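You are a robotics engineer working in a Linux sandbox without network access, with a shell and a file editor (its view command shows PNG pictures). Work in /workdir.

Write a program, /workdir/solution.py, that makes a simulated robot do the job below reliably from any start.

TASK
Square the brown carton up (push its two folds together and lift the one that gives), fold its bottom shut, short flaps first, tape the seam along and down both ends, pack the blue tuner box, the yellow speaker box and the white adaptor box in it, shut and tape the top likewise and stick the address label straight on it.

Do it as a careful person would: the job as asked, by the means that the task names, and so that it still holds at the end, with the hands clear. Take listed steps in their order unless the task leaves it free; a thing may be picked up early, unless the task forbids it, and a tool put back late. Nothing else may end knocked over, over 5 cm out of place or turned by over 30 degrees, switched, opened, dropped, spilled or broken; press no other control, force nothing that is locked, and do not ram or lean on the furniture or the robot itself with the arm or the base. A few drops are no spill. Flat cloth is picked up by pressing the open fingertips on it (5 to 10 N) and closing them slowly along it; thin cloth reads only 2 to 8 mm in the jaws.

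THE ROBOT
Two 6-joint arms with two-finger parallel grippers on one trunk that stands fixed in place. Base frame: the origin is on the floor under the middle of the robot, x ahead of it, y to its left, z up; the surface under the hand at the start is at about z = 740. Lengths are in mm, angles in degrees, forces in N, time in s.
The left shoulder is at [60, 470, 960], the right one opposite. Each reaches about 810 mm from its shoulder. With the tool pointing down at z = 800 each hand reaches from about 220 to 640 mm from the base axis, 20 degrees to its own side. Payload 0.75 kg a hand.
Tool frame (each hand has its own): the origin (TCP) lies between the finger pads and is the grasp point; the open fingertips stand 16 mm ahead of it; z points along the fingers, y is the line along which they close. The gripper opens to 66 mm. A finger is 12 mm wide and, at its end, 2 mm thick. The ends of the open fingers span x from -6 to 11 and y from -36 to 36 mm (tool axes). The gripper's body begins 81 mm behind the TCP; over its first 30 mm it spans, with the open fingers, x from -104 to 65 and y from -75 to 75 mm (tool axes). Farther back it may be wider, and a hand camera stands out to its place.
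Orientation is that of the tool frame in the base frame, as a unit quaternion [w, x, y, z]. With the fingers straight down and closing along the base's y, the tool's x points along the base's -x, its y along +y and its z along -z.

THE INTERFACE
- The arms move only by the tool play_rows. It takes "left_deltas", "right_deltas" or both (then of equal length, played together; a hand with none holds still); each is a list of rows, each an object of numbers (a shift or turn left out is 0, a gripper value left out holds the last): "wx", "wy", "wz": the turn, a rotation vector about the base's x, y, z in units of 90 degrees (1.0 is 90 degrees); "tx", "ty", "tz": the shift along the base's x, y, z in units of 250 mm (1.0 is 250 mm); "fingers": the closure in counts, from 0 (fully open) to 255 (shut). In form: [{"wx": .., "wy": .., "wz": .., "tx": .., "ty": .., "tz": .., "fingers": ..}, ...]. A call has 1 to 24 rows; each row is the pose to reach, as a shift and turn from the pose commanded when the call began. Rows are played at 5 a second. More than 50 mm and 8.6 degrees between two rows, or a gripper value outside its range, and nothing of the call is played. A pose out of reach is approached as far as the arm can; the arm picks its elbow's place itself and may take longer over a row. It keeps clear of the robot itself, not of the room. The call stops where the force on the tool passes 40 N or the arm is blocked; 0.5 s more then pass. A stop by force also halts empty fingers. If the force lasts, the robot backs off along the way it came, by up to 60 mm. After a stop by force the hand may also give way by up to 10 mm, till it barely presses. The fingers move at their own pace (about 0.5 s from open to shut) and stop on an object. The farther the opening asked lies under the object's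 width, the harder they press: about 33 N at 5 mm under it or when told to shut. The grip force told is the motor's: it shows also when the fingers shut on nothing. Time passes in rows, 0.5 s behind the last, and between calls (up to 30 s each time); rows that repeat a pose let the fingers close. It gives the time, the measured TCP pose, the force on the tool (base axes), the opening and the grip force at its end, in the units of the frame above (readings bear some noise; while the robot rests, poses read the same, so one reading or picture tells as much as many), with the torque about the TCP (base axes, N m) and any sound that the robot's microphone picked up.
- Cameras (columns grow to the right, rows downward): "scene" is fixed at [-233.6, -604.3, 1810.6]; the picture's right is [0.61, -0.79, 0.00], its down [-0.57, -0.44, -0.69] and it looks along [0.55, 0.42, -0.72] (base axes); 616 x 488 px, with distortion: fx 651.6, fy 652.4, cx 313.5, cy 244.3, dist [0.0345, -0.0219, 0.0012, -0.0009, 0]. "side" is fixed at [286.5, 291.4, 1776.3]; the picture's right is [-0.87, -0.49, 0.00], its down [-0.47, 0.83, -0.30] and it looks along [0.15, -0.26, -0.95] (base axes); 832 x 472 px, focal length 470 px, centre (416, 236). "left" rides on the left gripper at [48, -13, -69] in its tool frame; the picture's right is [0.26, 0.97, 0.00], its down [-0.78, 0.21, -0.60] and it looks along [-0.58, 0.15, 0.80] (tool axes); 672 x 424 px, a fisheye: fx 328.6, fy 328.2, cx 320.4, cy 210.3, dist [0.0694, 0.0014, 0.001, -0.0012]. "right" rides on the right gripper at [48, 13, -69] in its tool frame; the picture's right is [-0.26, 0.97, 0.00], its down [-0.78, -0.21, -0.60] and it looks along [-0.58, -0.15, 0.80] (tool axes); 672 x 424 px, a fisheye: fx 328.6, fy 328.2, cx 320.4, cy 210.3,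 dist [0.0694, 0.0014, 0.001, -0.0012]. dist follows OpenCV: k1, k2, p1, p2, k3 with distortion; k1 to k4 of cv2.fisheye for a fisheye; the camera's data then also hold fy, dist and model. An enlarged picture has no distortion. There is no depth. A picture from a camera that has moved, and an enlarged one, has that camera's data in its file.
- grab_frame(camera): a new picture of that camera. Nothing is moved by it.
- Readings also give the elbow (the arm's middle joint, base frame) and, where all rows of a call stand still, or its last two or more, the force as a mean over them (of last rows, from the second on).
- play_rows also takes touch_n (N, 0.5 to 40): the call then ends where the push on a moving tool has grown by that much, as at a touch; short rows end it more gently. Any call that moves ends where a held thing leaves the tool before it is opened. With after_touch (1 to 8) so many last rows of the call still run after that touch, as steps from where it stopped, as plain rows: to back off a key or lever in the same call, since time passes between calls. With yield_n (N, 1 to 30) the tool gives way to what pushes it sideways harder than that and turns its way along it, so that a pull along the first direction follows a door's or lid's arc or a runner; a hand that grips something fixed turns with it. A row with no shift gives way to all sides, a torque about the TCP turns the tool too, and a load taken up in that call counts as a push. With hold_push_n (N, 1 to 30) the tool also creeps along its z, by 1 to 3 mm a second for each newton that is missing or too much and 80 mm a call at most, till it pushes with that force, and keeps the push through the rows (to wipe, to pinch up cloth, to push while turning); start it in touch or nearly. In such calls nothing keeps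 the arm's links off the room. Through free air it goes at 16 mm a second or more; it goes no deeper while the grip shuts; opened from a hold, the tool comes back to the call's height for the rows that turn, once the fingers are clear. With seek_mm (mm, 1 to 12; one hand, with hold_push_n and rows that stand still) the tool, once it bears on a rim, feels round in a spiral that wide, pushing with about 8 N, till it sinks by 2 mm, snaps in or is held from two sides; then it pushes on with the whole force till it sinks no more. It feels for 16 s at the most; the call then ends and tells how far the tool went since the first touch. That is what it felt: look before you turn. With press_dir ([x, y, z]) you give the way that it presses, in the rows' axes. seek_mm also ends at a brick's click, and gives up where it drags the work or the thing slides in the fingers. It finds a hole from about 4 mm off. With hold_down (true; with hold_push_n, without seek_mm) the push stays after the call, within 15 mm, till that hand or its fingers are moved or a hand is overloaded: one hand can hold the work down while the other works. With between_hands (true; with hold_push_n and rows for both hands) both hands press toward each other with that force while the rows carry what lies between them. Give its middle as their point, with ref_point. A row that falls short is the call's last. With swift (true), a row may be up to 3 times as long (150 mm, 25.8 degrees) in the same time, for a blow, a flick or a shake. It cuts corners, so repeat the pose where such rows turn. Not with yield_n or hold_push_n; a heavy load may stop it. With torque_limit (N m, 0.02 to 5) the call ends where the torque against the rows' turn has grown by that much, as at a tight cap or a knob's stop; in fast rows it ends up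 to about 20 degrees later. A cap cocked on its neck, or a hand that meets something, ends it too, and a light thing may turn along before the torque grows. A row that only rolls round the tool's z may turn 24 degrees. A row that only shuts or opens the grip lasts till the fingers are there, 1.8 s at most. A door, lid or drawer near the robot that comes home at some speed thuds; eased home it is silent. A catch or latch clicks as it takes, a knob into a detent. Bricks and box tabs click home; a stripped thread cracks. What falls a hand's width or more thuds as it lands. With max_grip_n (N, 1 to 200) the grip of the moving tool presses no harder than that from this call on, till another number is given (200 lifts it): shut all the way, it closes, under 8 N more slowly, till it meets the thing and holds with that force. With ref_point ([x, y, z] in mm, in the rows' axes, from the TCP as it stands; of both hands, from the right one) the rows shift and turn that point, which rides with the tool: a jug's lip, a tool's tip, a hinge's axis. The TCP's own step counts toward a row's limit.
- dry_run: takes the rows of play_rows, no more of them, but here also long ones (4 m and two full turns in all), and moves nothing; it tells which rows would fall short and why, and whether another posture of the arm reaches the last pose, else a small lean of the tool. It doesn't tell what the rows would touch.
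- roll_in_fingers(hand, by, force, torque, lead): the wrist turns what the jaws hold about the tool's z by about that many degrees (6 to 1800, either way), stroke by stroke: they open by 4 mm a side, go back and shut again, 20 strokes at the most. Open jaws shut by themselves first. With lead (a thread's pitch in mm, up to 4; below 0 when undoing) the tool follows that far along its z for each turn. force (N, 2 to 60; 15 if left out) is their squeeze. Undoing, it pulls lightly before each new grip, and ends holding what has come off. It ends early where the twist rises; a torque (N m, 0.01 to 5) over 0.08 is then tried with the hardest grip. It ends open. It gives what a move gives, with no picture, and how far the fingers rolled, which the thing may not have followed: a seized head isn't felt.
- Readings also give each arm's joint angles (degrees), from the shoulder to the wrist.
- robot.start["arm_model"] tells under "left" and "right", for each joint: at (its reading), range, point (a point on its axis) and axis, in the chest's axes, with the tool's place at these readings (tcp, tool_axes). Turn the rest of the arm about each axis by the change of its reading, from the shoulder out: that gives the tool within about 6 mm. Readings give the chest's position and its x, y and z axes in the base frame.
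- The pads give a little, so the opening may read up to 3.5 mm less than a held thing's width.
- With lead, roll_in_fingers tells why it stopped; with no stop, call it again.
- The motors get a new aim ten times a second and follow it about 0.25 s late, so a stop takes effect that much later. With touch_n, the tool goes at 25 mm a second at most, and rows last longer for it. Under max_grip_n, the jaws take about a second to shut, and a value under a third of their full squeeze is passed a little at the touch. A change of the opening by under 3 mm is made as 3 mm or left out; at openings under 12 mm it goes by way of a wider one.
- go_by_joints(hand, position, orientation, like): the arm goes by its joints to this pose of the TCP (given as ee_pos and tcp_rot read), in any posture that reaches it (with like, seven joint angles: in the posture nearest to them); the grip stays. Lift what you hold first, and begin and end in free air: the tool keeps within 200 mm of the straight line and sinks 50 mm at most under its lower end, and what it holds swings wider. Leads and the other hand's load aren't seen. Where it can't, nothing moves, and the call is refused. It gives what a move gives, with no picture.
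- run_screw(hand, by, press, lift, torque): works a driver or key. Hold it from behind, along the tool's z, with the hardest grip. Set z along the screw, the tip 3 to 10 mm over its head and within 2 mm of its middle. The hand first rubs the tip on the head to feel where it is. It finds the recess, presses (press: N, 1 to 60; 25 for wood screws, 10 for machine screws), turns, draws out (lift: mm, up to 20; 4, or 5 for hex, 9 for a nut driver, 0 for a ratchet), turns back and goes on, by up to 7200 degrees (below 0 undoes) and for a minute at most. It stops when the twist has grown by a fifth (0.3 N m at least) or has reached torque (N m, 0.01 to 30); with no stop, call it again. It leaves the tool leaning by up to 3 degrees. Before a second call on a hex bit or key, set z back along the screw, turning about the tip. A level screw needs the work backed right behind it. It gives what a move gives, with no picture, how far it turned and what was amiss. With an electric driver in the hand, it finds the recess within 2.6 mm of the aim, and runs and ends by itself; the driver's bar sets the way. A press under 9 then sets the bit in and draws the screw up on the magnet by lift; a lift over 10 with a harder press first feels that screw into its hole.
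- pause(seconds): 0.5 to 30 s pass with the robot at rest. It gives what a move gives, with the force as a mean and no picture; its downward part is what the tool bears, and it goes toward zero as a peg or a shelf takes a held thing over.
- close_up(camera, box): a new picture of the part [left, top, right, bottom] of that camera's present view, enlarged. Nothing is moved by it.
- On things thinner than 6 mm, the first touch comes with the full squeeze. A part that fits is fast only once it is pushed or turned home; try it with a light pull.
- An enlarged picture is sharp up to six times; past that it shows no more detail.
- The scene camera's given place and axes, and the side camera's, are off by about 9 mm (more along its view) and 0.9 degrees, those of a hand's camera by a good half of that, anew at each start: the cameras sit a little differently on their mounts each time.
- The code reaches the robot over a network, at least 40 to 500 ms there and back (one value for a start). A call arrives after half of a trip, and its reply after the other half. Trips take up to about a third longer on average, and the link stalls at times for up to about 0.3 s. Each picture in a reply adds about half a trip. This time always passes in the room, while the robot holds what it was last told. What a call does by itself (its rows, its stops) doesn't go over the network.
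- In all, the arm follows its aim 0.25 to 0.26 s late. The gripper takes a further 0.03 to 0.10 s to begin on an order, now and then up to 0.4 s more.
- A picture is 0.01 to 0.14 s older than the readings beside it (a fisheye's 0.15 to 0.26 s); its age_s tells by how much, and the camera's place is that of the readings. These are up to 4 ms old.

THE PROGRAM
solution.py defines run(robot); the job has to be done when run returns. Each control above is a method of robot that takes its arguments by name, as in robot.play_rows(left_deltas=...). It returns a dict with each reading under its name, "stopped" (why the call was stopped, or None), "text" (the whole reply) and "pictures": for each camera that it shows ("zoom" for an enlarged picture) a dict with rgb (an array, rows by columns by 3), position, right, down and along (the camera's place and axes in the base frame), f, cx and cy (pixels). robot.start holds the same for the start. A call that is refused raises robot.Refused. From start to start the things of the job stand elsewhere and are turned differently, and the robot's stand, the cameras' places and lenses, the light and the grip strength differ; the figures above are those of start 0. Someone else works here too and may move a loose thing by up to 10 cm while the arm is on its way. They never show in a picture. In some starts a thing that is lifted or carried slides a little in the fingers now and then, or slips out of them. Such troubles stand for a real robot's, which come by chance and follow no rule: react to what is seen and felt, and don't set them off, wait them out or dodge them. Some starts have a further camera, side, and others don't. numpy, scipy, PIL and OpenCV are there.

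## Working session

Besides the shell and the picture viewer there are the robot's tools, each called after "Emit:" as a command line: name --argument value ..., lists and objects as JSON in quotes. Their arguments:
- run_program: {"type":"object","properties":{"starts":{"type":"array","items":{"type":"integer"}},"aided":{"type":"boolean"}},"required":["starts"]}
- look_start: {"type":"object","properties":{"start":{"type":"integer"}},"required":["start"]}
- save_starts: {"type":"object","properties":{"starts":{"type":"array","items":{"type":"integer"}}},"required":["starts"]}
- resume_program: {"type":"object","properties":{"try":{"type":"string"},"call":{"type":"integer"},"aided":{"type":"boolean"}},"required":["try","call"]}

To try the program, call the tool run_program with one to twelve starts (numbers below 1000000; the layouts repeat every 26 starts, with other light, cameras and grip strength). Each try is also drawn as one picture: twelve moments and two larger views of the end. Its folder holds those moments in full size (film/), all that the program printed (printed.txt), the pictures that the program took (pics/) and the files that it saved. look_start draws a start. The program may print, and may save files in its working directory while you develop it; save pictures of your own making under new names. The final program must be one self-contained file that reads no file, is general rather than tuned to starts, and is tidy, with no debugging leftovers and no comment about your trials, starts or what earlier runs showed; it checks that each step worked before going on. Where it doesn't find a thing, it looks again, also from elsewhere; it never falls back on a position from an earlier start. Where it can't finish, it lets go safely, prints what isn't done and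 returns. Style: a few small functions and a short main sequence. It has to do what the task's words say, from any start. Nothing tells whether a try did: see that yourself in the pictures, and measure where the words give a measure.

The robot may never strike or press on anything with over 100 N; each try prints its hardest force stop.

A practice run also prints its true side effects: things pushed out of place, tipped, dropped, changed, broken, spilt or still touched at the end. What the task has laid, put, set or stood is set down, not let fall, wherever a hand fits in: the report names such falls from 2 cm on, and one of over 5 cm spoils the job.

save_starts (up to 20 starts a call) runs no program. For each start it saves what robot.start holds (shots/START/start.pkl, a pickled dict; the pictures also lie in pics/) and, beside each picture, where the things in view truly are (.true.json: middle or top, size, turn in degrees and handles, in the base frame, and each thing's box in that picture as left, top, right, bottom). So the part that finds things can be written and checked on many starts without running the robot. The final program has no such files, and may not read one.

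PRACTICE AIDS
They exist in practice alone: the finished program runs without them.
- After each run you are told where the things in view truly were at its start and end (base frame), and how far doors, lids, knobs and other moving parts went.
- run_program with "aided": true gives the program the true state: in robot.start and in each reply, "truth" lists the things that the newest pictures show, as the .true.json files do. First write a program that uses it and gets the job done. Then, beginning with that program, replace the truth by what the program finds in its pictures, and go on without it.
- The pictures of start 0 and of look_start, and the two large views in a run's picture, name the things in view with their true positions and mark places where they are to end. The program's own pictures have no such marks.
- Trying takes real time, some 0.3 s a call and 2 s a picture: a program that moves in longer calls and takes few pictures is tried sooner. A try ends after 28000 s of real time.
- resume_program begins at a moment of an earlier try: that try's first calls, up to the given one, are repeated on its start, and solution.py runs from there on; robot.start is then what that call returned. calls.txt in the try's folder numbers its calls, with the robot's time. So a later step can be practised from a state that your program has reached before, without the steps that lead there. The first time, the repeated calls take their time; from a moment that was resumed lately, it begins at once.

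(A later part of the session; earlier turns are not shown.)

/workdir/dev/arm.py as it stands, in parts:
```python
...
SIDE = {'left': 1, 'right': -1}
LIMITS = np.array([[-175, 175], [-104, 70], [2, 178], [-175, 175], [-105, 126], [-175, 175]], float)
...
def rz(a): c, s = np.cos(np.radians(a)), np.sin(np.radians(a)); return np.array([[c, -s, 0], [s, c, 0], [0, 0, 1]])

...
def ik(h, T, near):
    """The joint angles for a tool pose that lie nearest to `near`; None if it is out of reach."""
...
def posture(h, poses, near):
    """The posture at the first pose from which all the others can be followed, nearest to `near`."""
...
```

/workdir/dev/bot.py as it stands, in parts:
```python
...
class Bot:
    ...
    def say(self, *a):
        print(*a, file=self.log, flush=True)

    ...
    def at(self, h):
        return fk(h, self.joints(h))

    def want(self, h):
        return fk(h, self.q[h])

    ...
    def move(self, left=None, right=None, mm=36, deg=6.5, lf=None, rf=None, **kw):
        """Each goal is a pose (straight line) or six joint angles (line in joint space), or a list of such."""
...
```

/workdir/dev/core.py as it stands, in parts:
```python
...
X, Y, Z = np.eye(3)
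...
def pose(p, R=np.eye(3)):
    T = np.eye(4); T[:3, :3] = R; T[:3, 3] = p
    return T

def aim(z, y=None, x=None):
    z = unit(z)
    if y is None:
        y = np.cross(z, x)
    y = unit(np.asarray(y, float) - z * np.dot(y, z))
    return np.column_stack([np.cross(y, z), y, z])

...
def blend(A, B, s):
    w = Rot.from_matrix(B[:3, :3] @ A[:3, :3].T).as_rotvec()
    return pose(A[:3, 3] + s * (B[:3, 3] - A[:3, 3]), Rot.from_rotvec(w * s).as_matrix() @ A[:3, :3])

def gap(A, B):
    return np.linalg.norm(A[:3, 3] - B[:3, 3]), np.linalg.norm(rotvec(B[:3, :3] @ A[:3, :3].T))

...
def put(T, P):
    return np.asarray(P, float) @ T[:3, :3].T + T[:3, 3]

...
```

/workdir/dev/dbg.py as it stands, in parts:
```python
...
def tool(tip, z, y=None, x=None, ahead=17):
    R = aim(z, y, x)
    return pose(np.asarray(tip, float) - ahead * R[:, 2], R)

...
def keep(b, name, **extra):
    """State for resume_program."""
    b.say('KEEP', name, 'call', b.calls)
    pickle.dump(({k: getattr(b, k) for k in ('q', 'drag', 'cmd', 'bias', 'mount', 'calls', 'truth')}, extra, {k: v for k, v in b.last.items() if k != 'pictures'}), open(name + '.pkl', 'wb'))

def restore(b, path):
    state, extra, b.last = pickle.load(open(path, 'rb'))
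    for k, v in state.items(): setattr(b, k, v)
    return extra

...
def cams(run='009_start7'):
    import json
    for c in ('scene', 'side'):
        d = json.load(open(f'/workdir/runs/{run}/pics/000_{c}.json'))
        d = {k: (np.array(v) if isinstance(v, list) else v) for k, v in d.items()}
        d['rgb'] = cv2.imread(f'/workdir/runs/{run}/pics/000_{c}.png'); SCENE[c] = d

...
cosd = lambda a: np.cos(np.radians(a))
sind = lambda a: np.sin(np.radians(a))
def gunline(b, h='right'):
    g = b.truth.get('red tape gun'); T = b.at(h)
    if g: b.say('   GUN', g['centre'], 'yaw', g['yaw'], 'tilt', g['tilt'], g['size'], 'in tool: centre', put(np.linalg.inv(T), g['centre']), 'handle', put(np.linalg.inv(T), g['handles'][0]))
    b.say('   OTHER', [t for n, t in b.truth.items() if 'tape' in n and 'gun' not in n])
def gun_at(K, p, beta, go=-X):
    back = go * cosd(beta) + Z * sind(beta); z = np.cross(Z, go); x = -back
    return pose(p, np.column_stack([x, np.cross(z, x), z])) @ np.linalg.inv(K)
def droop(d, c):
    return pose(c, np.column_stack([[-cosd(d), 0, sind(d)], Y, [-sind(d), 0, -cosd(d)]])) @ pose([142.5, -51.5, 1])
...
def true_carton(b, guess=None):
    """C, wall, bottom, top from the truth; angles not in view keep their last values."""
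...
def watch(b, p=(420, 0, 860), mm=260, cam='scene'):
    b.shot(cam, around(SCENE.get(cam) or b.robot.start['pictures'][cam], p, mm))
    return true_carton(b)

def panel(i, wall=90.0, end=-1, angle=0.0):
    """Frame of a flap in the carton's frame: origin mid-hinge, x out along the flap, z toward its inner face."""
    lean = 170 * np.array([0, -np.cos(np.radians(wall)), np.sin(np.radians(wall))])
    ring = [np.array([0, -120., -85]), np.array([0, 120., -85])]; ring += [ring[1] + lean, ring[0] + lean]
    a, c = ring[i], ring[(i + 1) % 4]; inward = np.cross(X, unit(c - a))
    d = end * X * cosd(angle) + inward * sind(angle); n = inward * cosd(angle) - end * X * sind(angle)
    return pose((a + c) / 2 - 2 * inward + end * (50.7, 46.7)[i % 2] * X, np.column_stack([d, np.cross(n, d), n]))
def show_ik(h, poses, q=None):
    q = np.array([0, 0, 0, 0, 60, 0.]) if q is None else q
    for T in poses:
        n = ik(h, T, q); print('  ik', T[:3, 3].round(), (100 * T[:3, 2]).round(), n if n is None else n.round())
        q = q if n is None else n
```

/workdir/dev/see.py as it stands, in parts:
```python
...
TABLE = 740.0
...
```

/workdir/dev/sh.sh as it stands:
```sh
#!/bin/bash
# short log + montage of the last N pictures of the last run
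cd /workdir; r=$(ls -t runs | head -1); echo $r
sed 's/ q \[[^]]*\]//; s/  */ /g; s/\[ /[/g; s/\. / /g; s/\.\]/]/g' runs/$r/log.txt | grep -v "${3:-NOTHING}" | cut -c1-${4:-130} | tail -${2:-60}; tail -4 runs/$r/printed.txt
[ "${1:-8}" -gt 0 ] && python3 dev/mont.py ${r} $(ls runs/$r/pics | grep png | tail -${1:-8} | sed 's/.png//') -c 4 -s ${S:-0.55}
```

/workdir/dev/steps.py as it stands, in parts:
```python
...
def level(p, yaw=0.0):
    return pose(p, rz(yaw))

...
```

```bash
cd /workdir/dev; S=0.5 ./sh.sh 8 50 NOTHING 130
```

```text
025_start7
 TRUE mid [381 -29 876] x [0 0 -100] y [-1 100 0] wall 89.0 b:0 -0 0 -0 t:0 -1 - -1 res 0.7
 #118 t=201 l [377 136 1065] err [-1.5 1.2 -2.4] [0.3 -0.2 -0.1] F [-9 7 -4] gap 0.0 
 #118 t=201 r [382 -188 1067] err [-0.3 1.2 0.6] [-0.2 -0 0.4] F [11 6 4] gap 0.0 
 #119 t=202 l [381 130 1005] err [2.2 0.2 3.1] [0 -0.2 -0.1] F [2 -2 5] gap 0.0 
 #119 t=202 r [381 -188 1005] err [-1.2 -4.3 3.2] [0 -0.2 -0 ] F [2 0 4] gap 0.0 
 #120 t=205 l [380 64 983] err [0.6 4.4 -1.6] [0.3 0.3 0.3] F [-9 13 -0] gap 0.0 
 #120 t=205 r [386 -119 982] err [4.2 -4.1 -1.8] [-0.5 0.2 -0.5] F [-8 -11 -1] gap 0.0 
 TRUE mid [380 -26 876] x [0 -0 -100] y [-1 100 -0] wall 87.4 b:0 42 0 43 t:- -1 2 -1 res 0.6
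 #122 t=208 l [378 40 935] err [-1.9 -2.6 5.2] [-0.7 -0.1 0.2] F [-8 9 2] gap 0.0 
 #122 t=208 r [384 -95 934] err [2.6 2.3 4.1] [0.9 -0.5 -0.3] F [-7 -6 3] gap 0.0 
 TRUE mid [378 -26 876] x [0 -0 -100] y [-1 100 -0] wall 87.7 b:-0 93 -1 98 t:- -1 -0 -1 res 0.6
 #124 t=212 l [379 93 996] err [0.2 -2.2 -5.7] [0.4 0.4 0 ] F [10 -8 -1] gap 0.0 
 #124 t=212 r [385 -147 997] err [2.9 2.5 -3.8] [0.1 0.3 -0.3] F [9 7 -0] gap 0.0 
 TRUE mid [378 -26 876] x [0 0 -100] y [-1 100 0] wall 87.7 b:-0 49 -1 51 t:- -1 -0 -1 res 0.6
 #126 t=216 l [378 47 911] err [-2.1 -2.7 4.6] [-0.9 -0.2 0.1] F [-8 8 1] gap 0.0 
 #126 t=216 r [383 -99 911] err [1.2 5.3 4.5] [1 -0.3 -0.2] F [-8 -7 2] gap 0.0 
 TRUE mid [379 -26 876] x [0 -0 -100] y [-2 100 -0] wall 87.7 b:-0 119 -1 121 t:- -1 0 -1 res 0.6
 #128 t=220 l [378 77 992] err [-1.1 -1.8 -4.9] [0.1 0.3 0.1] F [8 -9 0] gap 0.0 
 #128 t=220 r [383 -130 992] err [1.4 3 -4.7] [-0 0.2 -0.1] F [10 8 -1] gap 0.0 
 TRUE mid [380 -26 876] x [-0 -0 -100] y [-1 100 -0] wall 87.7 b:-0 64 -1 65 t:- -1 0 -1 res 0.7
 #130 t=225 l [377 56 893] err [-3.1 -4.7 3.2] [-1.1 -0.1 0.2] F [-8 8 1] gap 0.0 
 #130 t=225 r [382 -110 893] err [0.6 5.4 2.8] [1 -0.4 -0.6] F [-8 -6 1] gap 0.0 
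 TRUE mid [380 -26 876] x [0 0 -100] y [-1 100 0] wall 87.7 b:-0 141 -1 144 t:- -1 0 -1 res 0.8
 #132 t=230 l [377 55 1039] err [-2.6 -0.2 -7.1] [0.5 0.5 0.1] F [0 0 -6] gap 0.0 
 #132 t=230 r [383 -108 1041] err [1.7 1.9 -5.9] [-0 0.5 -0.2] F [1 -0 -6] gap 0.0 
 TRUE mid [380 -26 876] x [0 -0 -100] y [-1 100 -0] wall 87.7 b:-0 76 -1 78 t:- -1 0 -1 res 0.7
 TRUE mid [380 -26 876] x [0 -0 -100] y [-1 100 -0] wall 87.7 b:-0 76 -1 78 t:- -1 0 -1 res 0.7
KEEP short call 135
/workdir/runs/025_start7 8 (1232, 488)
```

View /tmp/m.png

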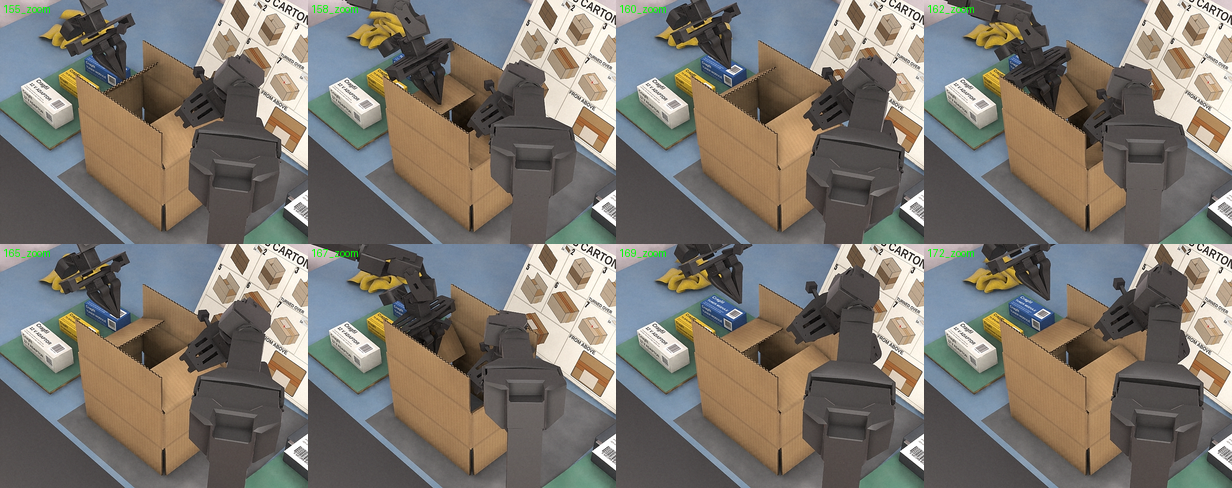

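```bash
cd /workdir/dev
cat e7.py | head -40; grep -n "GUN" ../runs/015_start7/log.txt | head -3
```

```text
def run(robot):
    b = Bot(robot); C = restore(b, '/workdir/runs/009_start7/cal.pkl')['C']; cams()
    G = C @ pose([0, 0, -89]); R = C[:3, :3]
    P = lambda *p: put(G, p); V = lambda *v: R @ np.array(v, float)
    L = lambda y, z, a=25: tool(P(18, y, z), V(0, -sind(a), -cosd(a)), x=V(0, 1, -1))
    Rr = lambda y, z, a=0: tool(P(0, y, z), V(0, sind(a), -cosd(a)), x=V(0, 1, 0))
    S = lambda y, z: tool(P(0, y, z), -Z, y=V(0, 1, 0))
    b.move(left=S(130, 70), lf=255, free=1)
    b.move(left=S(130, 15), mm=15, free=1)
    b.move(left=S(130, 2), mm=5)
    b.move(left=S(75, 2), mm=8)
    b.move(left=S(85, 60))
    b.move(left=L(85, 60, 30))
    peek(b, 'side', P(0, -80, 50), 300)
    G = G @ pose([0, -50, 0])
    b.move(left=L(134, 25, 30), right=Rr(-308, 70), rf=255, free=1)
    b.move(left=L(136, 10, 30), right=Rr(-308, 15), mm=15, free=1)
    b.move(left=L(134, -2, 30), right=Rr(-308, 2), mm=5)
    b.move(left=L(128, -2, 30), right=Rr(-300, 2), mm=5)
    v = b.look('right'); v = b.look('left')
    for k, up, a in ((10, 0, 0), (18, 3, 0), (22, 10, 0), (24, 20, 0), (24, 40, 5), (24, 70, 15)):
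        if not b.move(left=L(128 - k, -2, 30), right=Rr(-300 + k, 2 + up, a), mm=4): break
        peek(b, 'side', P(0, -80, 50), 300)
    keep(b, 'half')
6:   GUN [421.0, -472.0, 777.0] yaw -5.0 tilt 0 [307.0, 125.0, 58.0] in tool: centre [-52.   18.5  -6.9] handle [41.7  0.5 -6.2]
11:   GUN [424.0, -472.0, 800.0] yaw -5.0 tilt 10 [307.0, 125.0, 58.0] in tool: centre [-53.4  19.1   2.4] handle [ 38.4   0.7 -12.5]
15:   GUN [422.0, -472.0, 849.0] yaw -4.0 tilt 31 [307.0, 125.0, 58.0] in tool: centre [-52.1  18.9  23. ] handle [ 27.9   0.8 -25.4]
```

```bash
cd /workdir/dev; sed -n '/^def run/,$p' ../runs/015_start7/solution.py; sed -n '/^def run/,$p' ../runs/019_start7/solution.py | head -30; grep -n "GUN" ../runs/015_start7/log.txt | head -1;  python3 - <<'E'
import pickle
s=pickle.load(open('/workdir/runs/015_start7/gun.pkl','rb'))
print(s[1]); print([t for n,t in s[0]['truth'].items() if 'gun' in n])
E
```

```text
def run(robot):
    b = Bot(robot); restore(b, '/workdir/runs/009_start7/cal.pkl'); cams()
    N = level([421, -473, 777], -5); R = N[:3, :3]
    H = lambda z: pose(put(N, [-50, -17, z]), R @ aim(-Z, Y))
    def see(mm=200): peek(b, 'scene', put(b.at('right'), [-40, 0, 0]), mm); gunline(b)
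    b.move(right=H(80), rf=60, free=1); b.move(right=H(-4), mm=20, free=1); b.move(right=H(-4), free=1)
    b.look('right')
    b.move(right=[H(-4)] * 4, rf=255); see()
    b.say(b.last['right_grip_force'])
    b.move(right=H(30), mm=8); see()
    b.move(right=H(100), mm=12); see()
    b.move(right=H(260), mm=16); see()
    A = H(260); B = pose(put(N, [-20, 60, 300]), R @ aim(X, Y))
    b.move(right=blend(A, B, 0.5), deg=4); see()
    b.move(right=B, deg=4); see()
    b.look('right')
    keep(b, 'gun')
def run(robot):
    b = Bot(robot); restore(b, '/workdir/runs/018_start7/gun.pkl'); cams()
    K = droop(39, [-45, 19, 26]); gun = lambda p, beta: gun_at(K, p, beta)
    def see(mm=90):
        p = (b.at('right') @ K)[:3, 3]; b.say('   roller', p)
        b.shot('left', around(v, p, mm)); gunline(b)
    b.move(left=tool([400, 140, 860], [0, -0.5, -0.85], x=[0, 1, 0]), right=[gun([380, -110, 830], a) for a in (110, 95, 80)], deg=5, free=1)
    b.move(left=tool([400, 290, 900], [0, -0.6, -0.8], x=[0, 1, 0]), free=1)
    v = b.look('left')
    b.move(right=gun([400, 99, 790], 80), free=1)
    b.move(right=gun([400, 99, 748], 80), mm=6); see()
    b.move(right=gun([375, 99, 748], 80), mm=6); see()
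    b.move(right=gun([345, 99, 748], 80), mm=6); see()
    b.move(right=gun([335, 99, 790], 80), mm=8); see()
    peek(b, 'scene', [400, 100, 760], 150)
    keep(b, 'gun')
6:   GUN [421.0, -472.0, 777.0] yaw -5.0 tilt 0 [307.0, 125.0, 58.0] in tool: centre [-52.   18.5  -6.9] handle [41.7  0.5 -6.2]
{}
[{'name': 'red tape gun', 'centre': [445.0, -396.0, 1115.0], 'size': [307.0, 125.0, 58.0], 'yaw': -4.0, 'tilt': 51, 'foot_top_z': [977.0, 1254.0], 'handles': [[385.0, -409.0, 1043.0]]}]
```

```bash
cd /workdir/dev; cat >> dbg.py <<'E'
def stood(p, yaw=0.0):
    """Carton frame, bottom up, y along +Y."""
    return pose([p[0], p[1], TABLE + 137.2], rz(yaw) @ np.column_stack([-Z, Y, X]))
def poke(C, i, a, r, tilt, off=2.0, end=-1):
    F = C @ panel(i, 90, end, a); inward = C[:3, :3] @ panel(i, 90, end, 0)[:3, 2]
    return tool(put(F, [r, 0, -off]), -Z * cosd(tilt) + inward * sind(tilt), x=inward)
def up(T, d): return pose([0, 0, d]) @ T
def back(T, d): return T @ pose([0, 0, -d])
def goto(b, h, poses, **k):
    q = posture(h, poses, b.q[h])
    if q is None: show_ik(h, poses); raise ValueError('no posture')
    return b.move(**{h: q}, free=1, **k)
E
cat > e15.py <<'E'
def run(robot):
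    b = Bot(robot); restore(b, '/workdir/runs/025_start7/short.pkl'); cams()
    C, s = true_carton(b); G = stood([420, -10], 56)
    grip = lambda C: tool(put(C @ panel(0), [86.5 - 25, 0, 0]), -Z * cosd(25) + C[:3, 1] * sind(25), x=C[:3, 1])
    b.move(left=pose([380, 300, 1080], b.want('left')[:3, :3]), right=up(b.want('right'), 40), rf=100, free=1)
    goto(b, 'right', [up(grip(C), 60), grip(C), grip(G)])
    b.move(right=grip(C), mm=15); b.move(right=[grip(C)] * 3, rf=255)
    b.move(right=[up(grip(C), 12)] + [up(grip(blend(C, G, t)), 12) for t in (.33, .66, 1)], mm=12, deg=4); b.move(right=grip(G), mm=5)
    b.move(right=[grip(G)] * 3, rf=100); b.move(right=up(grip(G), 70), mm=15)
    C, s = watch(b); C = C if gap(C, G)[0] < 25 and gap(C, G)[1] < 15 else G
    def both(*ps, **k): return dict(left=[poke(C, 2, *p, **k) for p in ps], right=[poke(C, 0, *p, **k) for p in ps])
    for h in SIDE: goto(b, h, both((0, 130, 35), (0, 65, 35), (90, 60, 40), off=30)[h], lf=255, rf=255)
    b.move(**both((0, 65, 35), off=25), free=1)
    b.move(**both((0, 65, 35), (20, 65, 35)), mm=8); watch(b)
    b.move(**both((45, 65, 35)), mm=8); watch(b)
    b.move(**both((70, 62, 40), (90, 60, 40)), mm=8); watch(b)
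    b.move(**both((100, 60, 40)), mm=8); watch(b)
    b.move(**both((70, 62, 40), (45, 65, 35), (25, 120, 35)), mm=10); C2, s = watch(b); C = C2 if gap(C2, C)[0] < 25 and gap(C2, C)[1] < 15 else C
    keep(b, 'long', C=C)
    N = level([421, -473, 777], -5); R = N[:3, :3]
    H = lambda z: pose(put(N, [-50, -17, z]), R @ aim(-Z, Y))
    go = C[:3, 1]
    hold = lambda z: tool(put(C, [-52.7 - z, 70, 0]), -Z * cosd(40) - go * sind(40), x=-go)
    b.move(left=up(b.want('left'), 30), right=pose([380, -330, 1050], b.want('right')[:3, :3]), lf=0, rf=60, free=1)
    goto(b, 'left', [hold(100), hold(0)])
    b.move(left=hold(0), mm=8); watch(b)
    goto(b, 'right', [H(200), H(0)])
    b.move(right=H(80), free=1); b.move(right=H(-4), mm=20, free=1); b.move(right=H(-4), free=1)
    b.move(right=[H(-4)] * 4, rf=255)
    b.move(right=H(30), mm=8); b.move(right=H(100), mm=12); b.move(right=H(260), mm=16)
    K = droop(39, [-45, 19, 26]); gun = lambda y, z, beta: gun_at(K, put(C, [-52.7 - z, y, 0]), beta, go)
    goto(b, 'right', [gun(-170, 20, 90), gun(-135, -50, 90), gun(-135, 11, 80), gun(0, 11, 70), gun(135, 11, 55), gun(135, -50, 45)], deg=4)
    watch(b); gunline(b); b.say(b.at('right') @ K)
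    keep(b, 'gun', C=C)
E
./mk.sh core.py arm.py see.py bot.py steps.py dbg.py e15.py; python3 fake.py | grep '#\|Err\|ik'
```

```text
  #136 n=7 l q [ 10.  -7. 101.  35.  81.  96.] low 323 tip 294 white 258 r q [ 37.   9.  80.  29.  71. 122.] low 324 tip 295 feeder 256 | 378
  #137 n=4 r q [ 57.  13.  76.  15.  71. 143.] low 358 tip 306 feeder 298 | 288
  #138 n=5 r q [ 57.  14.  86.  16.  60. 140.] low 300 tip 246 feeder 300 | 285
  #139 n=3 r q [ 57.  14.  86.  16.  60. 140.] low 300 tip 246 feeder 300 | 285
  #140 n=17 r q [ 41.  33.  53.  24. 100.  78.] low 306 tip 252 feeder 253 | 313
  #141 n=3 r q [41. 33. 56. 24. 97. 77.] low 301 tip 247 feeder 244 | 313
  #142 n=3 r q [41. 33. 56. 24. 97. 77.] low 301 tip 247 feeder 244 | 313
  #143 n=5 r q [ 41.  37.  35.  26. 112.  84.] low 315 tip 261 feeder 256 | 315
  ik [ 491.   95. 1072.] [-32. -48. -82.] None
  ik [ 491.   95. 1007.] [-32. -48. -82.] None
  ik [441.  21. 971.] [-36. -53. -77.] [37. 50. 37. 40. 91. 94.]Traceback (most recent call last):
  File "/workdir/dev/fake.py", line 44, in <module>
    S.run(fake)
    ~~~~~^^^^^^
  File "/workdir/solution.py", line 581, in run
    for h in SIDE: goto(b, h, both((0, 130, 35), (0, 65, 35), (90, 60, 40), off=30)[h], lf=255, rf=255)
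                   ~~~~^^^^^^^^^^^^^^^^^^^^^^^^^^^^^^^^^^^^^^^^^^^^^^^^^^^^^^^^^^^^^^^^^^^^^^^^^^^^^^^^
  File "/workdir/solution.py", line 568, in goto
    if q is None: show_ik(h, poses); raise ValueError('no posture')
                                     ^^^^^^^^^^^^^^^^^^^^^^^^^^^^^^
ValueError: no posture
```

```bash
cd /workdir/dev; python3 - <<'E'
s=open('dbg.py').read()
s=s.replace("""def poke(C, i, a, r, tilt, off=2.0, end=-1):
    F = C @ panel(i, 90, end, a); inward = C[:3, :3] @ panel(i, 90, end, 0)[:3, 2]
""","""def poke(C, i, a, r, tilt, off=2.0, end=-1, yaw=0):
    F = C @ panel(i, 90, end, a); inward = rz(yaw) @ C[:3, :3] @ panel(i, 90, end, 0)[:3, 2]
""")
open('dbg.py','w').write(s)
s=open('e15.py').read()
s=s.replace("poke(C, 2, *p, **k)","poke(C, 2, *p, yaw=40, **k)").replace("poke(C, 0, *p, **k)","poke(C, 0, *p, yaw=20, **k)")
open('e15.py','w').write(s)
E
./mk.sh core.py arm.py see.py bot.py steps.py dbg.py e15.py; python3 fake.py | grep '#\|Err\|ik' | tail -n +9
```

```text
  #145 n=7 l q [ 32.  27.  56.  28.  75. 126.] low 343 tip 314 white 271 | 114
  #146 n=12 r q [ 42.   0.  95.  22.  57. 139.] low 343 tip 314 feeder 299 | 195
  #147 n=2 l q [ 33.  27.  69.  30.  64. 120.] low 278 tip 249 white 233 r q [ 43.   3. 103.  26.  46. 133.] low 278 tip 249 feeder 244 | 186
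  #148 n=6 l q [ 38.  27.  69.  28.  61. 125.] low 275 tip 246 white 229 r q [ 44.  11.  93.  24.  47. 136.] low 275 tip 246 feeder 236 | 102
  #150 n=4 l q [ 41.  28.  70.  28.  58. 127.] low 261 tip 232 white 219 r q [ 45.  16.  89.  24.  47. 137.] low 261 tip 232 feeder 226 | 61
  #152 n=7 l q [ 42.  29.  80.  37.  46. 117.] low 202 tip 186 white 169 r q [ 44.  20.  94.  36.  35. 124.] low 202 tip 186 feeder 185 | 33
  #154 n=2 l q [ 41.  30.  81.  38.  45. 116.] low 191 tip 176 white 160 r q [ 44.  21.  95.  37.  34. 122.] low 191 tip 176 feeder 178 | 34
  #156 n=14 l q [ 41.  28.  59.  25.  68. 133.] low 199 tip 183 white 166 r q [ 45.  15.  78.  21.  57. 142.] low 199 tip 183 feeder 183 | 53
  #158 n=8 l q [ 41.  28.  52.  24.  74. 136.] low 327 tip 298 white 282 r q [  6. -12. 112.  35.  71. 100.] low 321 tip 293 feeder 221 | 323
  #159 n=26 l q [ 63.  10.  89. 155. -47.  40.] low 302 tip 286 white 281 | 301
  #160 n=13 l q [ 63.  16. 101. 144. -32.  54.] low 202 tip 186 white 200 | 301
  #162 n=17 r q [ -3.  -7. 114.   0.  73.   2.] low 303 tip 220 feeder 171 | 403
  #163 n=4 r q [ -3.   5. 126.   0.  49.   2.] low 183 tip 100 feeder 104 | 404
  #164 n=5 r q [ -3.  18. 130.  -0.  32.   2.] low 99 tip 16 feeder 75 | 409
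  #165 n=1 r q [ -3.  18. 130.  -0.  32.   2.] low 99 tip 16 feeder 75 | 409
  #166 n=4 r q [ -3.  18. 130.   0.  32.   2.] low 99 tip 16 feeder 75 | 409
  #167 n=5 r q [ -3.  12. 129.   0.  39.   2.] low 106 tip 23 feeder 79 | 405
  #168 n=6 r q [ -3.   2. 125.  -0.  53.   2.] low 145 tip 62 feeder 100 | 403
  #169 n=10 r q [ -3.  -9. 105.  -0.  84.   2.] low 219 tip 136 feeder 133 | 413
  ik [ 593. -116. 1144.] [ 43.  64. -63.] [ 27.  33.  39.  25.  63. 149.]
  ik [ 564.  -96. 1074.] [ 43.  64. -63.] [ 30.  26.  65.  28.  45. 142.]
  ik [ 536.  -77. 1137.] [ 53.  58. -62.] [ 37.  22.  60.  12.  48. 152.]
  ik [ 395.   18. 1134.] [ 61.  52. -59.] [ 61.  16.  70. -24.  44. 185.]
  ik [ 243.  120. 1118.] [ 73.  44. -52.] [ 86.  31.  52. -51.  64. 202.]
  ik [ 219.  137. 1040.] [ 80.  40. -44.] [ 90.  37.  59. -64.  64. 212.]Traceback (most recent call last):
  File "/workdir/dev/fake.py", line 44, in <module>
    S.run(fake)
    ~~~~~^^^^^^
  File "/workdir/solution.py", line 601, in run
    goto(b, 'right', [gun(-170, 20, 90), gun(-135, -50, 90), gun(-135, 11, 80), gun(0, 11, 70), gun(135, 11, 55), gun(135, -50, 45)], deg=4)
    ~~~~^^^^^^^^^^^^^^^^^^^^^^^^^^^^^^^^^^^^^^^^^^^^^^^^^^^^^^^^^^^^^^^^^^^^^^^^^^^^^^^^^^^^^^^^^^^^^^^^^^^^^^^^^^^^^^^^^^^^^^^^^^^^^^^^^^^^
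  File "/workdir/solution.py", line 568, in goto
    if q is None: show_ik(h, poses); raise ValueError('no posture')
                                     ^^^^^^^^^^^^^^^^^^^^^^^^^^^^^^
ValueError: no posture
```

```bash
cd /workdir/dev; cat > /tmp/scan.py <<'E'
import sys; sys.path.insert(0,'/workdir'); from solution import *
K = droop(39, [-45, 19, 26])
def margin(C, top, path):
    go = C[:3, 1]; best=(-99,None)
    Ts=[gun_at(K, np.r_[C[:2,3],top]+go*y+Z*z, be, go) for y,z,be in path]
    for seed in ([0,0,0,0,60,150],[0,0,0,150,-60,0],[0,0,0,-150,-60,0],[0,0,0,0,60,-150]):
        q=np.array(seed,float); qs=[]
        for T in Ts:
            q=ik('right',T,q)
            if q is None: return -99,None
            qs.append(q)
        qs=np.array(qs); m=min((qs-LIMITS[:,0]).min(),(LIMITS[:,1]-qs).min(), (qs[:,2]-11).min()/2, np.abs(qs[:,4]).min()-5)
        if m>best[0]: best=(m,seed[3])
    return best
path=[(-150,-50,85),(-135,-50,85),(-135,11,80),(-60,11,75),(0,11,70),(70,11,60),(135,11,55),(135,-50,45),(160,-50,45)]
for top in (930,845):
  for x0 in (400,450):
    for y0 in (-60,20,100):
        print(top,x0,y0,' '.join('%4.0f%s'%(m,'' if s==0 else '*') for m,s in (margin(stood([x0,y0],yaw),top,path) for yaw in range(0,131,10))))
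E
python3 /tmp/scan.py
```

```text
930 400 -60  -99*  -99*  -99*  -99*  -99*  -29*  -38*  -43*  -46*  -99*  -99*  -99*  -99*  -99*
930 400 20  -99*  -99*  -99*  -99*  -99*  -99*  -28*  -35*  -99*  -99*  -99*  -99*  -99*  -99*
930 400 100  -99*  -99*  -99*  -99*  -99*  -99*  -99*  -99*  -99*  -99*  -99*  -99*  -99*  -99*
930 450 -60  -99*  -99*  -99*  -99*  -99*  -30*  -37*  -41*  -99*  -99*  -99*  -99*  -99*  -99*
930 450 20  -99*  -99*  -99*  -99*  -99*  -99*  -28*  -99*  -99*  -99*  -99*  -99*  -99*  -99*
930 450 100  -99*  -99*  -99*  -99*  -99*  -99*  -99*  -99*  -99*  -99*  -99*  -99*  -99*  -99*
845 400 -60  -99*  -99*  -99*  -99*  -21*  -44*  -51*  -53*  -53*  -53*  -99*  -99*  -99*  -99*
845 400 20  -99*  -99*  -99*  -99*  -99*  -99*  -37*  -43*  -45*  -99*  -99*  -99*  -99*  -99*
845 400 100  -99*  -99*  -99*  -99*  -99*  -99*  -99*  -30*  -99*  -99*  -99*  -99*  -99*  -99*
845 450 -60  -99*  -99*  -99*  -99*  -26*  -42*  -47*  -49*  -49*  -99*  -99*  -99*  -99*  -99*
845 450 20  -99*  -99*  -99*  -99*  -99*  -99*  -35*  -39*  -99*  -99*  -99*  -99*  -99*  -99*
845 450 100  -99*  -99*  -99*  -99*  -99*  -99*  -99*  -99*  -99*  -99*  -99*  -99*  -99*  -99*
```

```bash
cd /workdir/dev; cat > /tmp/scan.py <<'E'
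import sys; sys.path.insert(0,'/workdir'); from solution import *
def grip(d, flip, gx=-50):
    K = droop(d, [0,0,0]); pivot = put(K @ np.linalg.inv(pose([142.5,-51.5,1])), [gx,-17,-4])
    K = pose([0,0,5]-pivot) @ K
    return pose([0,0,0], rz(180)) @ K if flip else K
def margin(K, C, top, path):
    go = C[:3, 1]; best=(-99,0)
    Ts=[gun_at(K, np.r_[C[:2,3],top]+go*y+Z*z, be, go) for y,z,be in path]
    for seed in ([0,0,0,0,60,150],[0,0,0,0,60,0],[0,0,0,150,-60,0],[0,0,0,-150,-60,0],[0,0,0,0,60,-150]):
        q=np.array(seed,float); qs=[]
        for T in Ts:
            q=ik('right',T,q)
            if q is None: return -99,0
            qs.append(q)
        qs=np.array(qs); m=min((qs-LIMITS[:,0]).min(),(LIMITS[:,1]-qs).min(), (qs[:,2]-11).min()/2, np.abs(qs[:,4]).min()-5)
        if m>best[0]: best=(m,seed[3])
    return best
print(grip(39,0)[:3,3], droop(39,[-45,19,26])[:3,3])
for d,flip,e in ((62,1,45),(62,1,60),(39,0,60),(39,0,75)):
  K=grip(d,flip); print(d,flip,e)
  path=[(-150,-50,80),(-135,-50,80),(-135,11,75),(-60,11,75),(0,11,75),(70,11,70),(135,11,e+5),(135,-50,e),(150,-50,e)]
  for top in (930,845):
    for x0,y0 in ((400,-120),(400,-60),(400,20),(450,-120),(450,-60),(450,20)):
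        print(top,x0,'%4d'%y0,' '.join('%4.0f%s'%(m,' ' if s==0 else '*') if m>-99 else '   . ' for m,s in (margin(K,stood([x0,y0],yaw),top,path) for yaw in range(0,131,10))))
E
python3 /tmp/scan.py
```

```text
[-152.7  -34.5  122.3] [-156.4  -32.5  114.9]
62 1 45
930 400 -120    .     .     .     .     .    16    24    21    16     5     .     .     .     . 
930 400  -60    .     .     .     .     .     .    16    11     .     .     .     .     .     . 
930 400   20    .     .     .     .     .     .     .     .     .     .     .     .     .     . 
930 450 -120    .     .     .     .     .    15    15     7     .     .     .     .     .     . 
930 450  -60    .     .     .     .     .     .     .     .     .     .     .     .     .     . 
930 450   20    .     .     .     .     .     .     .     .     .     .     .     .     .     . 
845 400 -120    .     .     .     .     6    26    34    31    26    21    14     .     .     . 
845 400  -60    .     .     .     .     .     5    26    25    19    10     .     .     .     . 
845 400   20    .     .     .     .     .     .     .    10     .     .     .     .     .     . 
845 450 -120    .     .     .     .     .    25    27    22    15     .     .     .     .     . 
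845 450  -60    .     .     .     .     .     4    20    14     .     .     .     .     .     . 
845 450   20    .     .     .     .     .     .     .     .     .     .     .     .     .     . 
62 1 60
930 400 -120    .     .     .     .     6    21    24    21    16     5     .     .     .     . 
930 400  -60    .     .     .     .     .     .    17    11     .     .     .     .     .     . 
930 400   20    .     .     .     .     .     .     .     .     .     .     .     .     .     . 
930 450 -120    .     .     .     .     .    19    15     7     .     .     .     .     .     . 
930 450  -60    .     .     .     .     .     .     .     .     .     .     .     .     .     . 
930 450   20    .     .     .     .     .     .     .     .     .     .     .     .     .     . 
845 400 -120    .     .     .     .    22    31    34    31    26    21    14     .     .     . 
845 400  -60    .     .     .     .     .    19    28    25    19    10     .     .     .     . 
845 400   20    .     .     .     .     .     .     8    10     .     .     .     .     .     . 
845 450 -120    .     .     .     .    19    29    27    22    15     .     .     .     .     . 
845 450  -60    .     .     .     .     .    17    20    14     .     .     .     .     .     . 
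845 450   20    .     .     .     .     .     .     .     .     .     .     .     .     .     . 
39 0 60
930 400 -120    .     .     .    10*  -14*  -32*  -42*  -43   -27    13    12     .     .     . 
930 400  -60    .     .     .     .    -0*  -21*  -34*  -41   -30     2     .     .     .     . 
930 400   20    .     .     .     .     .    -7*  -23*  -32*  -27     .     .     .     .     . 
930 450 -120    .     .     .     3*  -19*  -33*  -41*  -34    -8     4     .     .     .     . 
930 450  -60    .     .     .     .    -7*  -24*  -34*  -33   -15     .     .     .     .     . 
930 450   20    .     .     .     .     .     .   -24*  -28     .     .     .     .     .     . 
845 400 -120    .     .    15     7   -26*  -52*  -58*  -59*  -59*   -3    11    13     .     . 
845 400  -60    .     .     .    11     6*  -34*  -49*  -53*  -55*    0     5     .     .     . 
845 400   20    .     .     .     .     .    -9*  -32*  -41*  -46*  -47*    .     .     .     . 
845 450 -120    .     .    11     7*  -32*  -49*  -54*  -56*    3     1     .     .     .     . 
845 450  -60    .     .     .     7    -8*  -35*  -46*  -50*  -51*   -3     .     .     .     . 
845 450   20    .     .     .     .     .   -15*  -31*  -39*  -41*    .     .     .     .     . 
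39 0 75
930 400 -120    .    12    23    10*  -14*  -32*  -36   -12    20    22    12     .     .     . 
930 400  -60    .     .     .    19*   -0*  -21*  -34*  -18    14    15     .     .     .     . 
930 400   20    .     .     .     .     .    -7*  -23*  -19     5     .     .     .     .     . 
930 450 -120    .     .    20     3*  -19*  -33*  -23     7    19     4     .     .     .     . 
930 450  -60    .     .     .    14*   -7*  -24*  -26    -3    11     .     .     .     .     . 
930 450   20    .     .     .     .     .   -12*  -24*   -8     .     .     .     .     .     . 
845 400 -120    8    22    17     7   -26*  -52*  -58*  -42     3    16    22    13     .     . 
845 400  -60    .     .    17    13     6*  -34*  -49*  -44     3    11    14     .     .     . 
845 400   20    .     .     .     .    14    -9*  -32*  -37    -5     9     .     .     .     . 
845 450 -120    .    17    14     7*  -32*  -49*  -49    -5     9    18     .     .     .     . 
845 450  -60    .     .    12    12    -8*  -35*  -46*  -20     6     9     .     .     .     . 
845 450   20    .     .     .     .    12*  -15*  -31*  -21     5     .     .     .     .     . 
```

```bash
cd /workdir; ls runs/015_start7/pics | grep png | tail -12; ls runs/016_start7/pics | grep png | tail -12; python3 dev/mont.py 015_start7 $(ls runs/015_start7/pics | grep png | tail -8 | sed 's/.png//') -c 4 -s 0.6
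```

```text
043_right.png
048_right.png
050_zoom.png
052_zoom.png
055_zoom.png
058_zoom.png
060_zoom.png
063_zoom.png
064_right.png
076_left.png
077_zoom.png
079_left.png
080_zoom.png
083_left.png
084_zoom.png
086_left.png
087_zoom.png
090_left.png
091_zoom.png
093_left.png
094_zoom.png
/workdir/runs/015_start7 8 (1612, 584)
```

View /tmp/m.png

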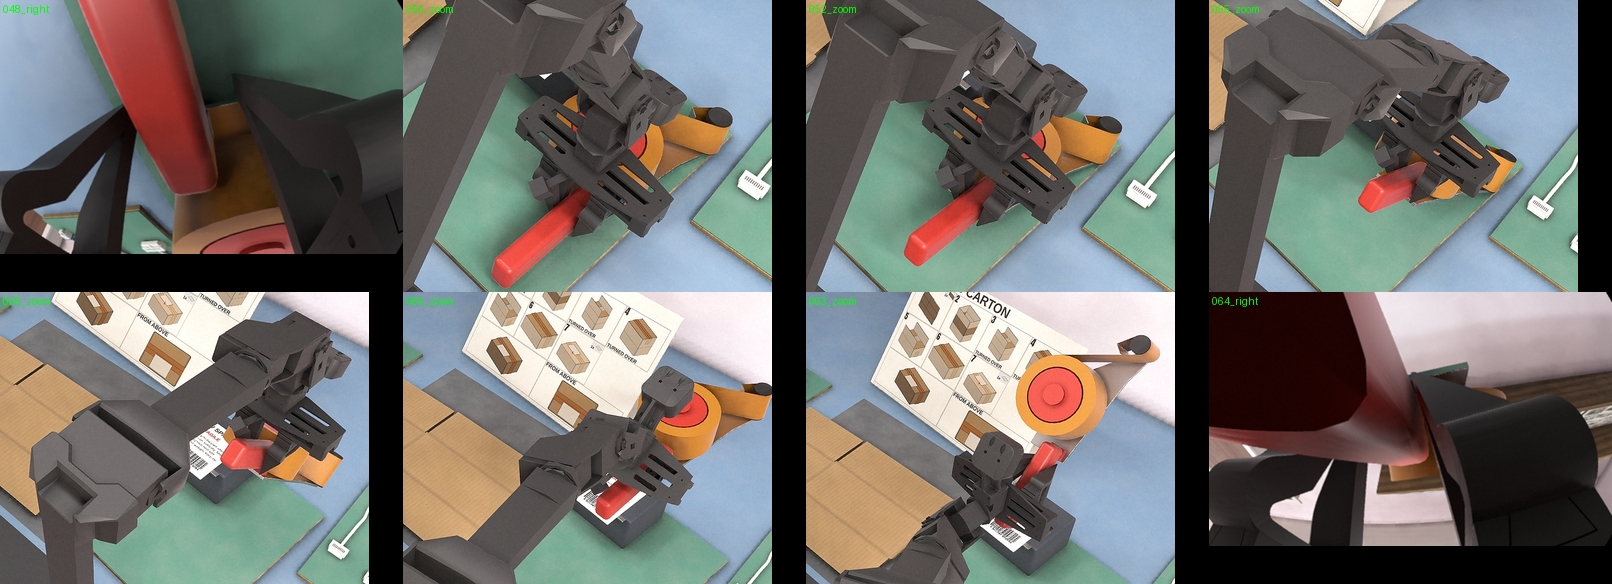

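```bash
cd /workdir; python3 dev/mont.py 016_start7 076_left 077_zoom 083_left 084_zoom 090_left 091_zoom -c 3 -s 0.75; python3 - <<'E'
import cv2,numpy as np
a=cv2.imread('/tmp/m.png'); b=cv2.imread('/workdir/runs/015_start7/pics/063_zoom.png'); c=cv2.imread('/workdir/runs/015_start7/pics/043_right.png')
b=cv2.resize(b[0:260,300:],None,fx=1.8,fy=1.8); 
row=np.zeros((max(b.shape[0],c.shape[0]),a.shape[1],3),np.uint8); row[:b.shape[0],:b.shape[1]]=b; row[:c.shape[0],700:700+c.shape[1]]=c
cv2.imwrite('/tmp/m.png',np.vstack([a,row]))
E
```

```text
/workdir/runs/016_start7 6 (1512, 1008)
```

View /tmp/m.png

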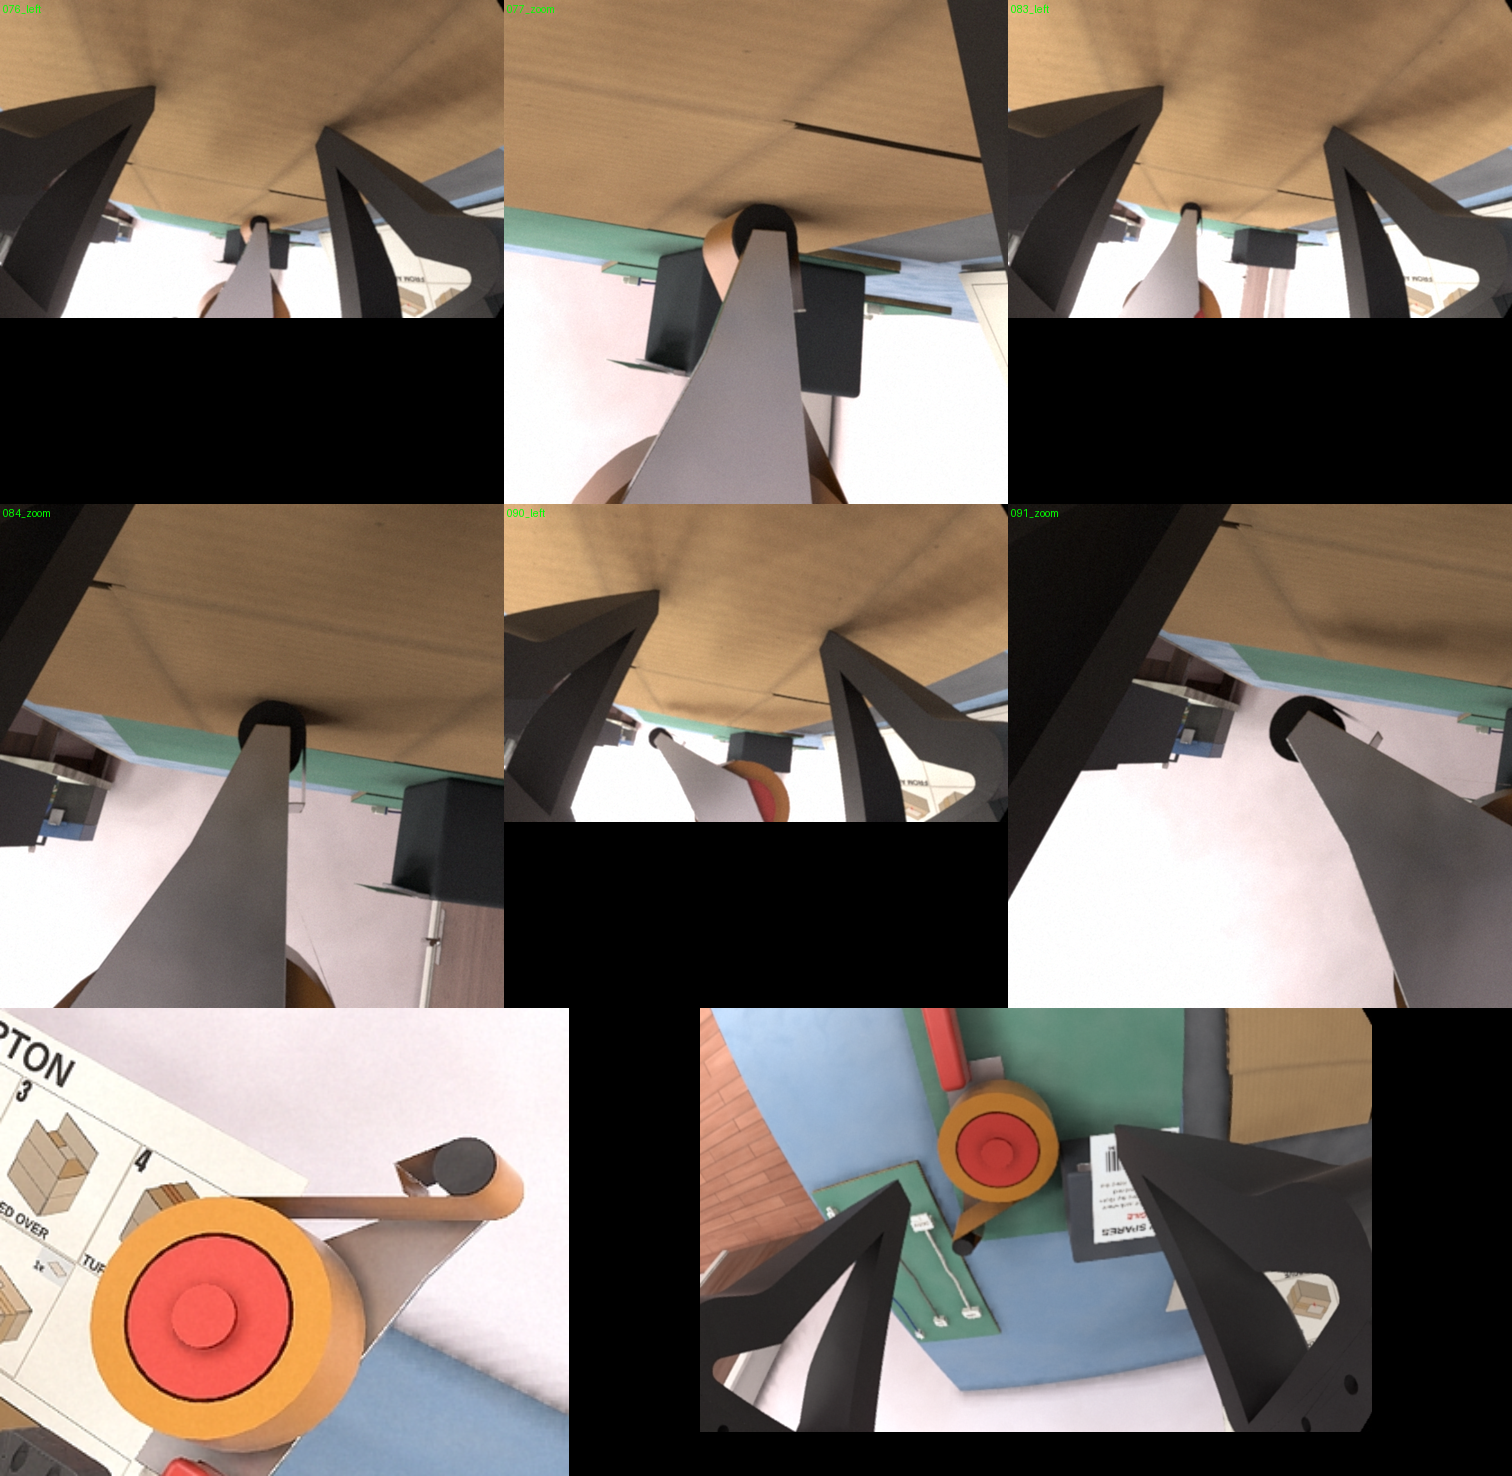

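```bash
cd /workdir/dev; sed -i 's/stood(\[420, -10\], 56)/stood([400, -90], 30)/; s/yaw=40, /yaw=50, /; s/yaw=20, /yaw=40, /; s/\[gun(-170, 20, 90).*\], deg=4/[gun(-170, 20, 80), gun(-135, -50, 80), gun(-135, 11, 75), gun(0, 11, 75), gun(135, 11, 60), gun(135, -50, 58)], deg=4/' e15.py;  ./mk.sh core.py arm.py see.py bot.py steps.py dbg.py e15.py; python3 fake.py | grep '#\|Err\|ik' | tail -n +9
```

```text
  ik [ 503.  -22. 1072.] [-10. -56. -82.] None
  ik [ 503.  -22. 1007.] [-10. -56. -82.] None
  ik [425. -66. 971.] [-11. -63. -77.] [ 47.  48.  40.  34.  69. 121.]Traceback (most recent call last):
  File "/workdir/dev/fake.py", line 44, in <module>
    S.run(fake)
    ~~~~~^^^^^^
  File "/workdir/solution.py", line 581, in run
    for h in SIDE: goto(b, h, both((0, 130, 35), (0, 65, 35), (90, 60, 40), off=30)[h], lf=255, rf=255)
                   ~~~~^^^^^^^^^^^^^^^^^^^^^^^^^^^^^^^^^^^^^^^^^^^^^^^^^^^^^^^^^^^^^^^^^^^^^^^^^^^^^^^^
  File "/workdir/solution.py", line 568, in goto
    if q is None: show_ik(h, poses); raise ValueError('no posture')
                                     ^^^^^^^^^^^^^^^^^^^^^^^^^^^^^^
ValueError: no posture
```

```bash
cd /workdir/dev; sed -i 's/stood(\[400, -90\], 30)/stood([390, -70], 30)/; s/yaw=50, /yaw=75, /; s/yaw=40, /yaw=60, /; s/, 35)/, 45)/g; s/, 40)/, 45)/g' e15.py;  ./mk.sh core.py arm.py see.py bot.py steps.py dbg.py e15.py; python3 fake.py | grep '#\|Err\|ik' | tail -n +9
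```

```text
  #145 n=10 l q [ 40.  34.  49.  28.  60. 140.] low 316 tip 314 white 270 | 102
  #146 n=6 r q [ 39. -11. 112.  42.  55. 112.] low 316 tip 314 feeder 290 | 164
  #147 n=2 l q [ 41.  33.  63.  32.  49. 132.] low 251 tip 249 white 233 r q [ 39.  -6. 120.  49.  46. 101.] low 251 tip 249 feeder 239 | 154
  #148 n=6 l q [ 46.  30.  68.  30.  44. 136.] low 248 tip 245 white 233 r q [ 38.   2. 111.  49.  48. 100.] low 248 tip 245 feeder 213 | 65
  #150 n=4 l q [ 49.  30.  72.  29.  40. 137.] low 234 tip 231 white 228 r q [ 38.   7. 107.  50.  47.  98.] low 234 tip 231 feeder 192 | 22
  #152 n=7 l q [ 50.  32.  78.  33.  33. 133.] low 188 tip 186 white 198 r q [ 37.  14. 107.  56.  43.  90.] low 188 tip 186 feeder 152 | 18
  #154 n=2 l q [ 50.  33.  79.  35.  31. 131.] low 178 tip 175 white 191 r q [ 37.  14. 108.  57.  42.  88.] low 178 tip 175 feeder 145 | 18
  #156 n=14 l q [ 49.  28.  63.  24.  49. 145.] low 186 tip 183 white 196 r q [ 37.   4.  98.  43.  55. 109.] low 186 tip 183 feeder 151 | 18
  #158 n=7 l q [ 49.  28.  57.  22.  55. 148.] low 300 tip 298 white 284 r q [ -0.  -6. 110.  46.  80.  80.] low 296 tip 293 feeder 223 | 249
  ik [ 350.    0. 1043.] [ 32. -56. -77.] [ 58.  13.  85.   2.  42. 177.]
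  ik [350.   0. 943.] [ 32. -56. -77.] [ 58.  19.  97.   3.  25. 175.]Traceback (most recent call last):
  File "/workdir/dev/fake.py", line 44, in <module>
    S.run(fake)
    ~~~~~^^^^^^
  File "/workdir/solution.py", line 594, in run
    goto(b, 'left', [hold(100), hold(0)])
    ~~~~^^^^^^^^^^^^^^^^^^^^^^^^^^^^^^^^^
  File "/workdir/solution.py", line 568, in goto
    if q is None: show_ik(h, poses); raise ValueError('no posture')
                                     ^^^^^^^^^^^^^^^^^^^^^^^^^^^^^^
ValueError: no posture
```

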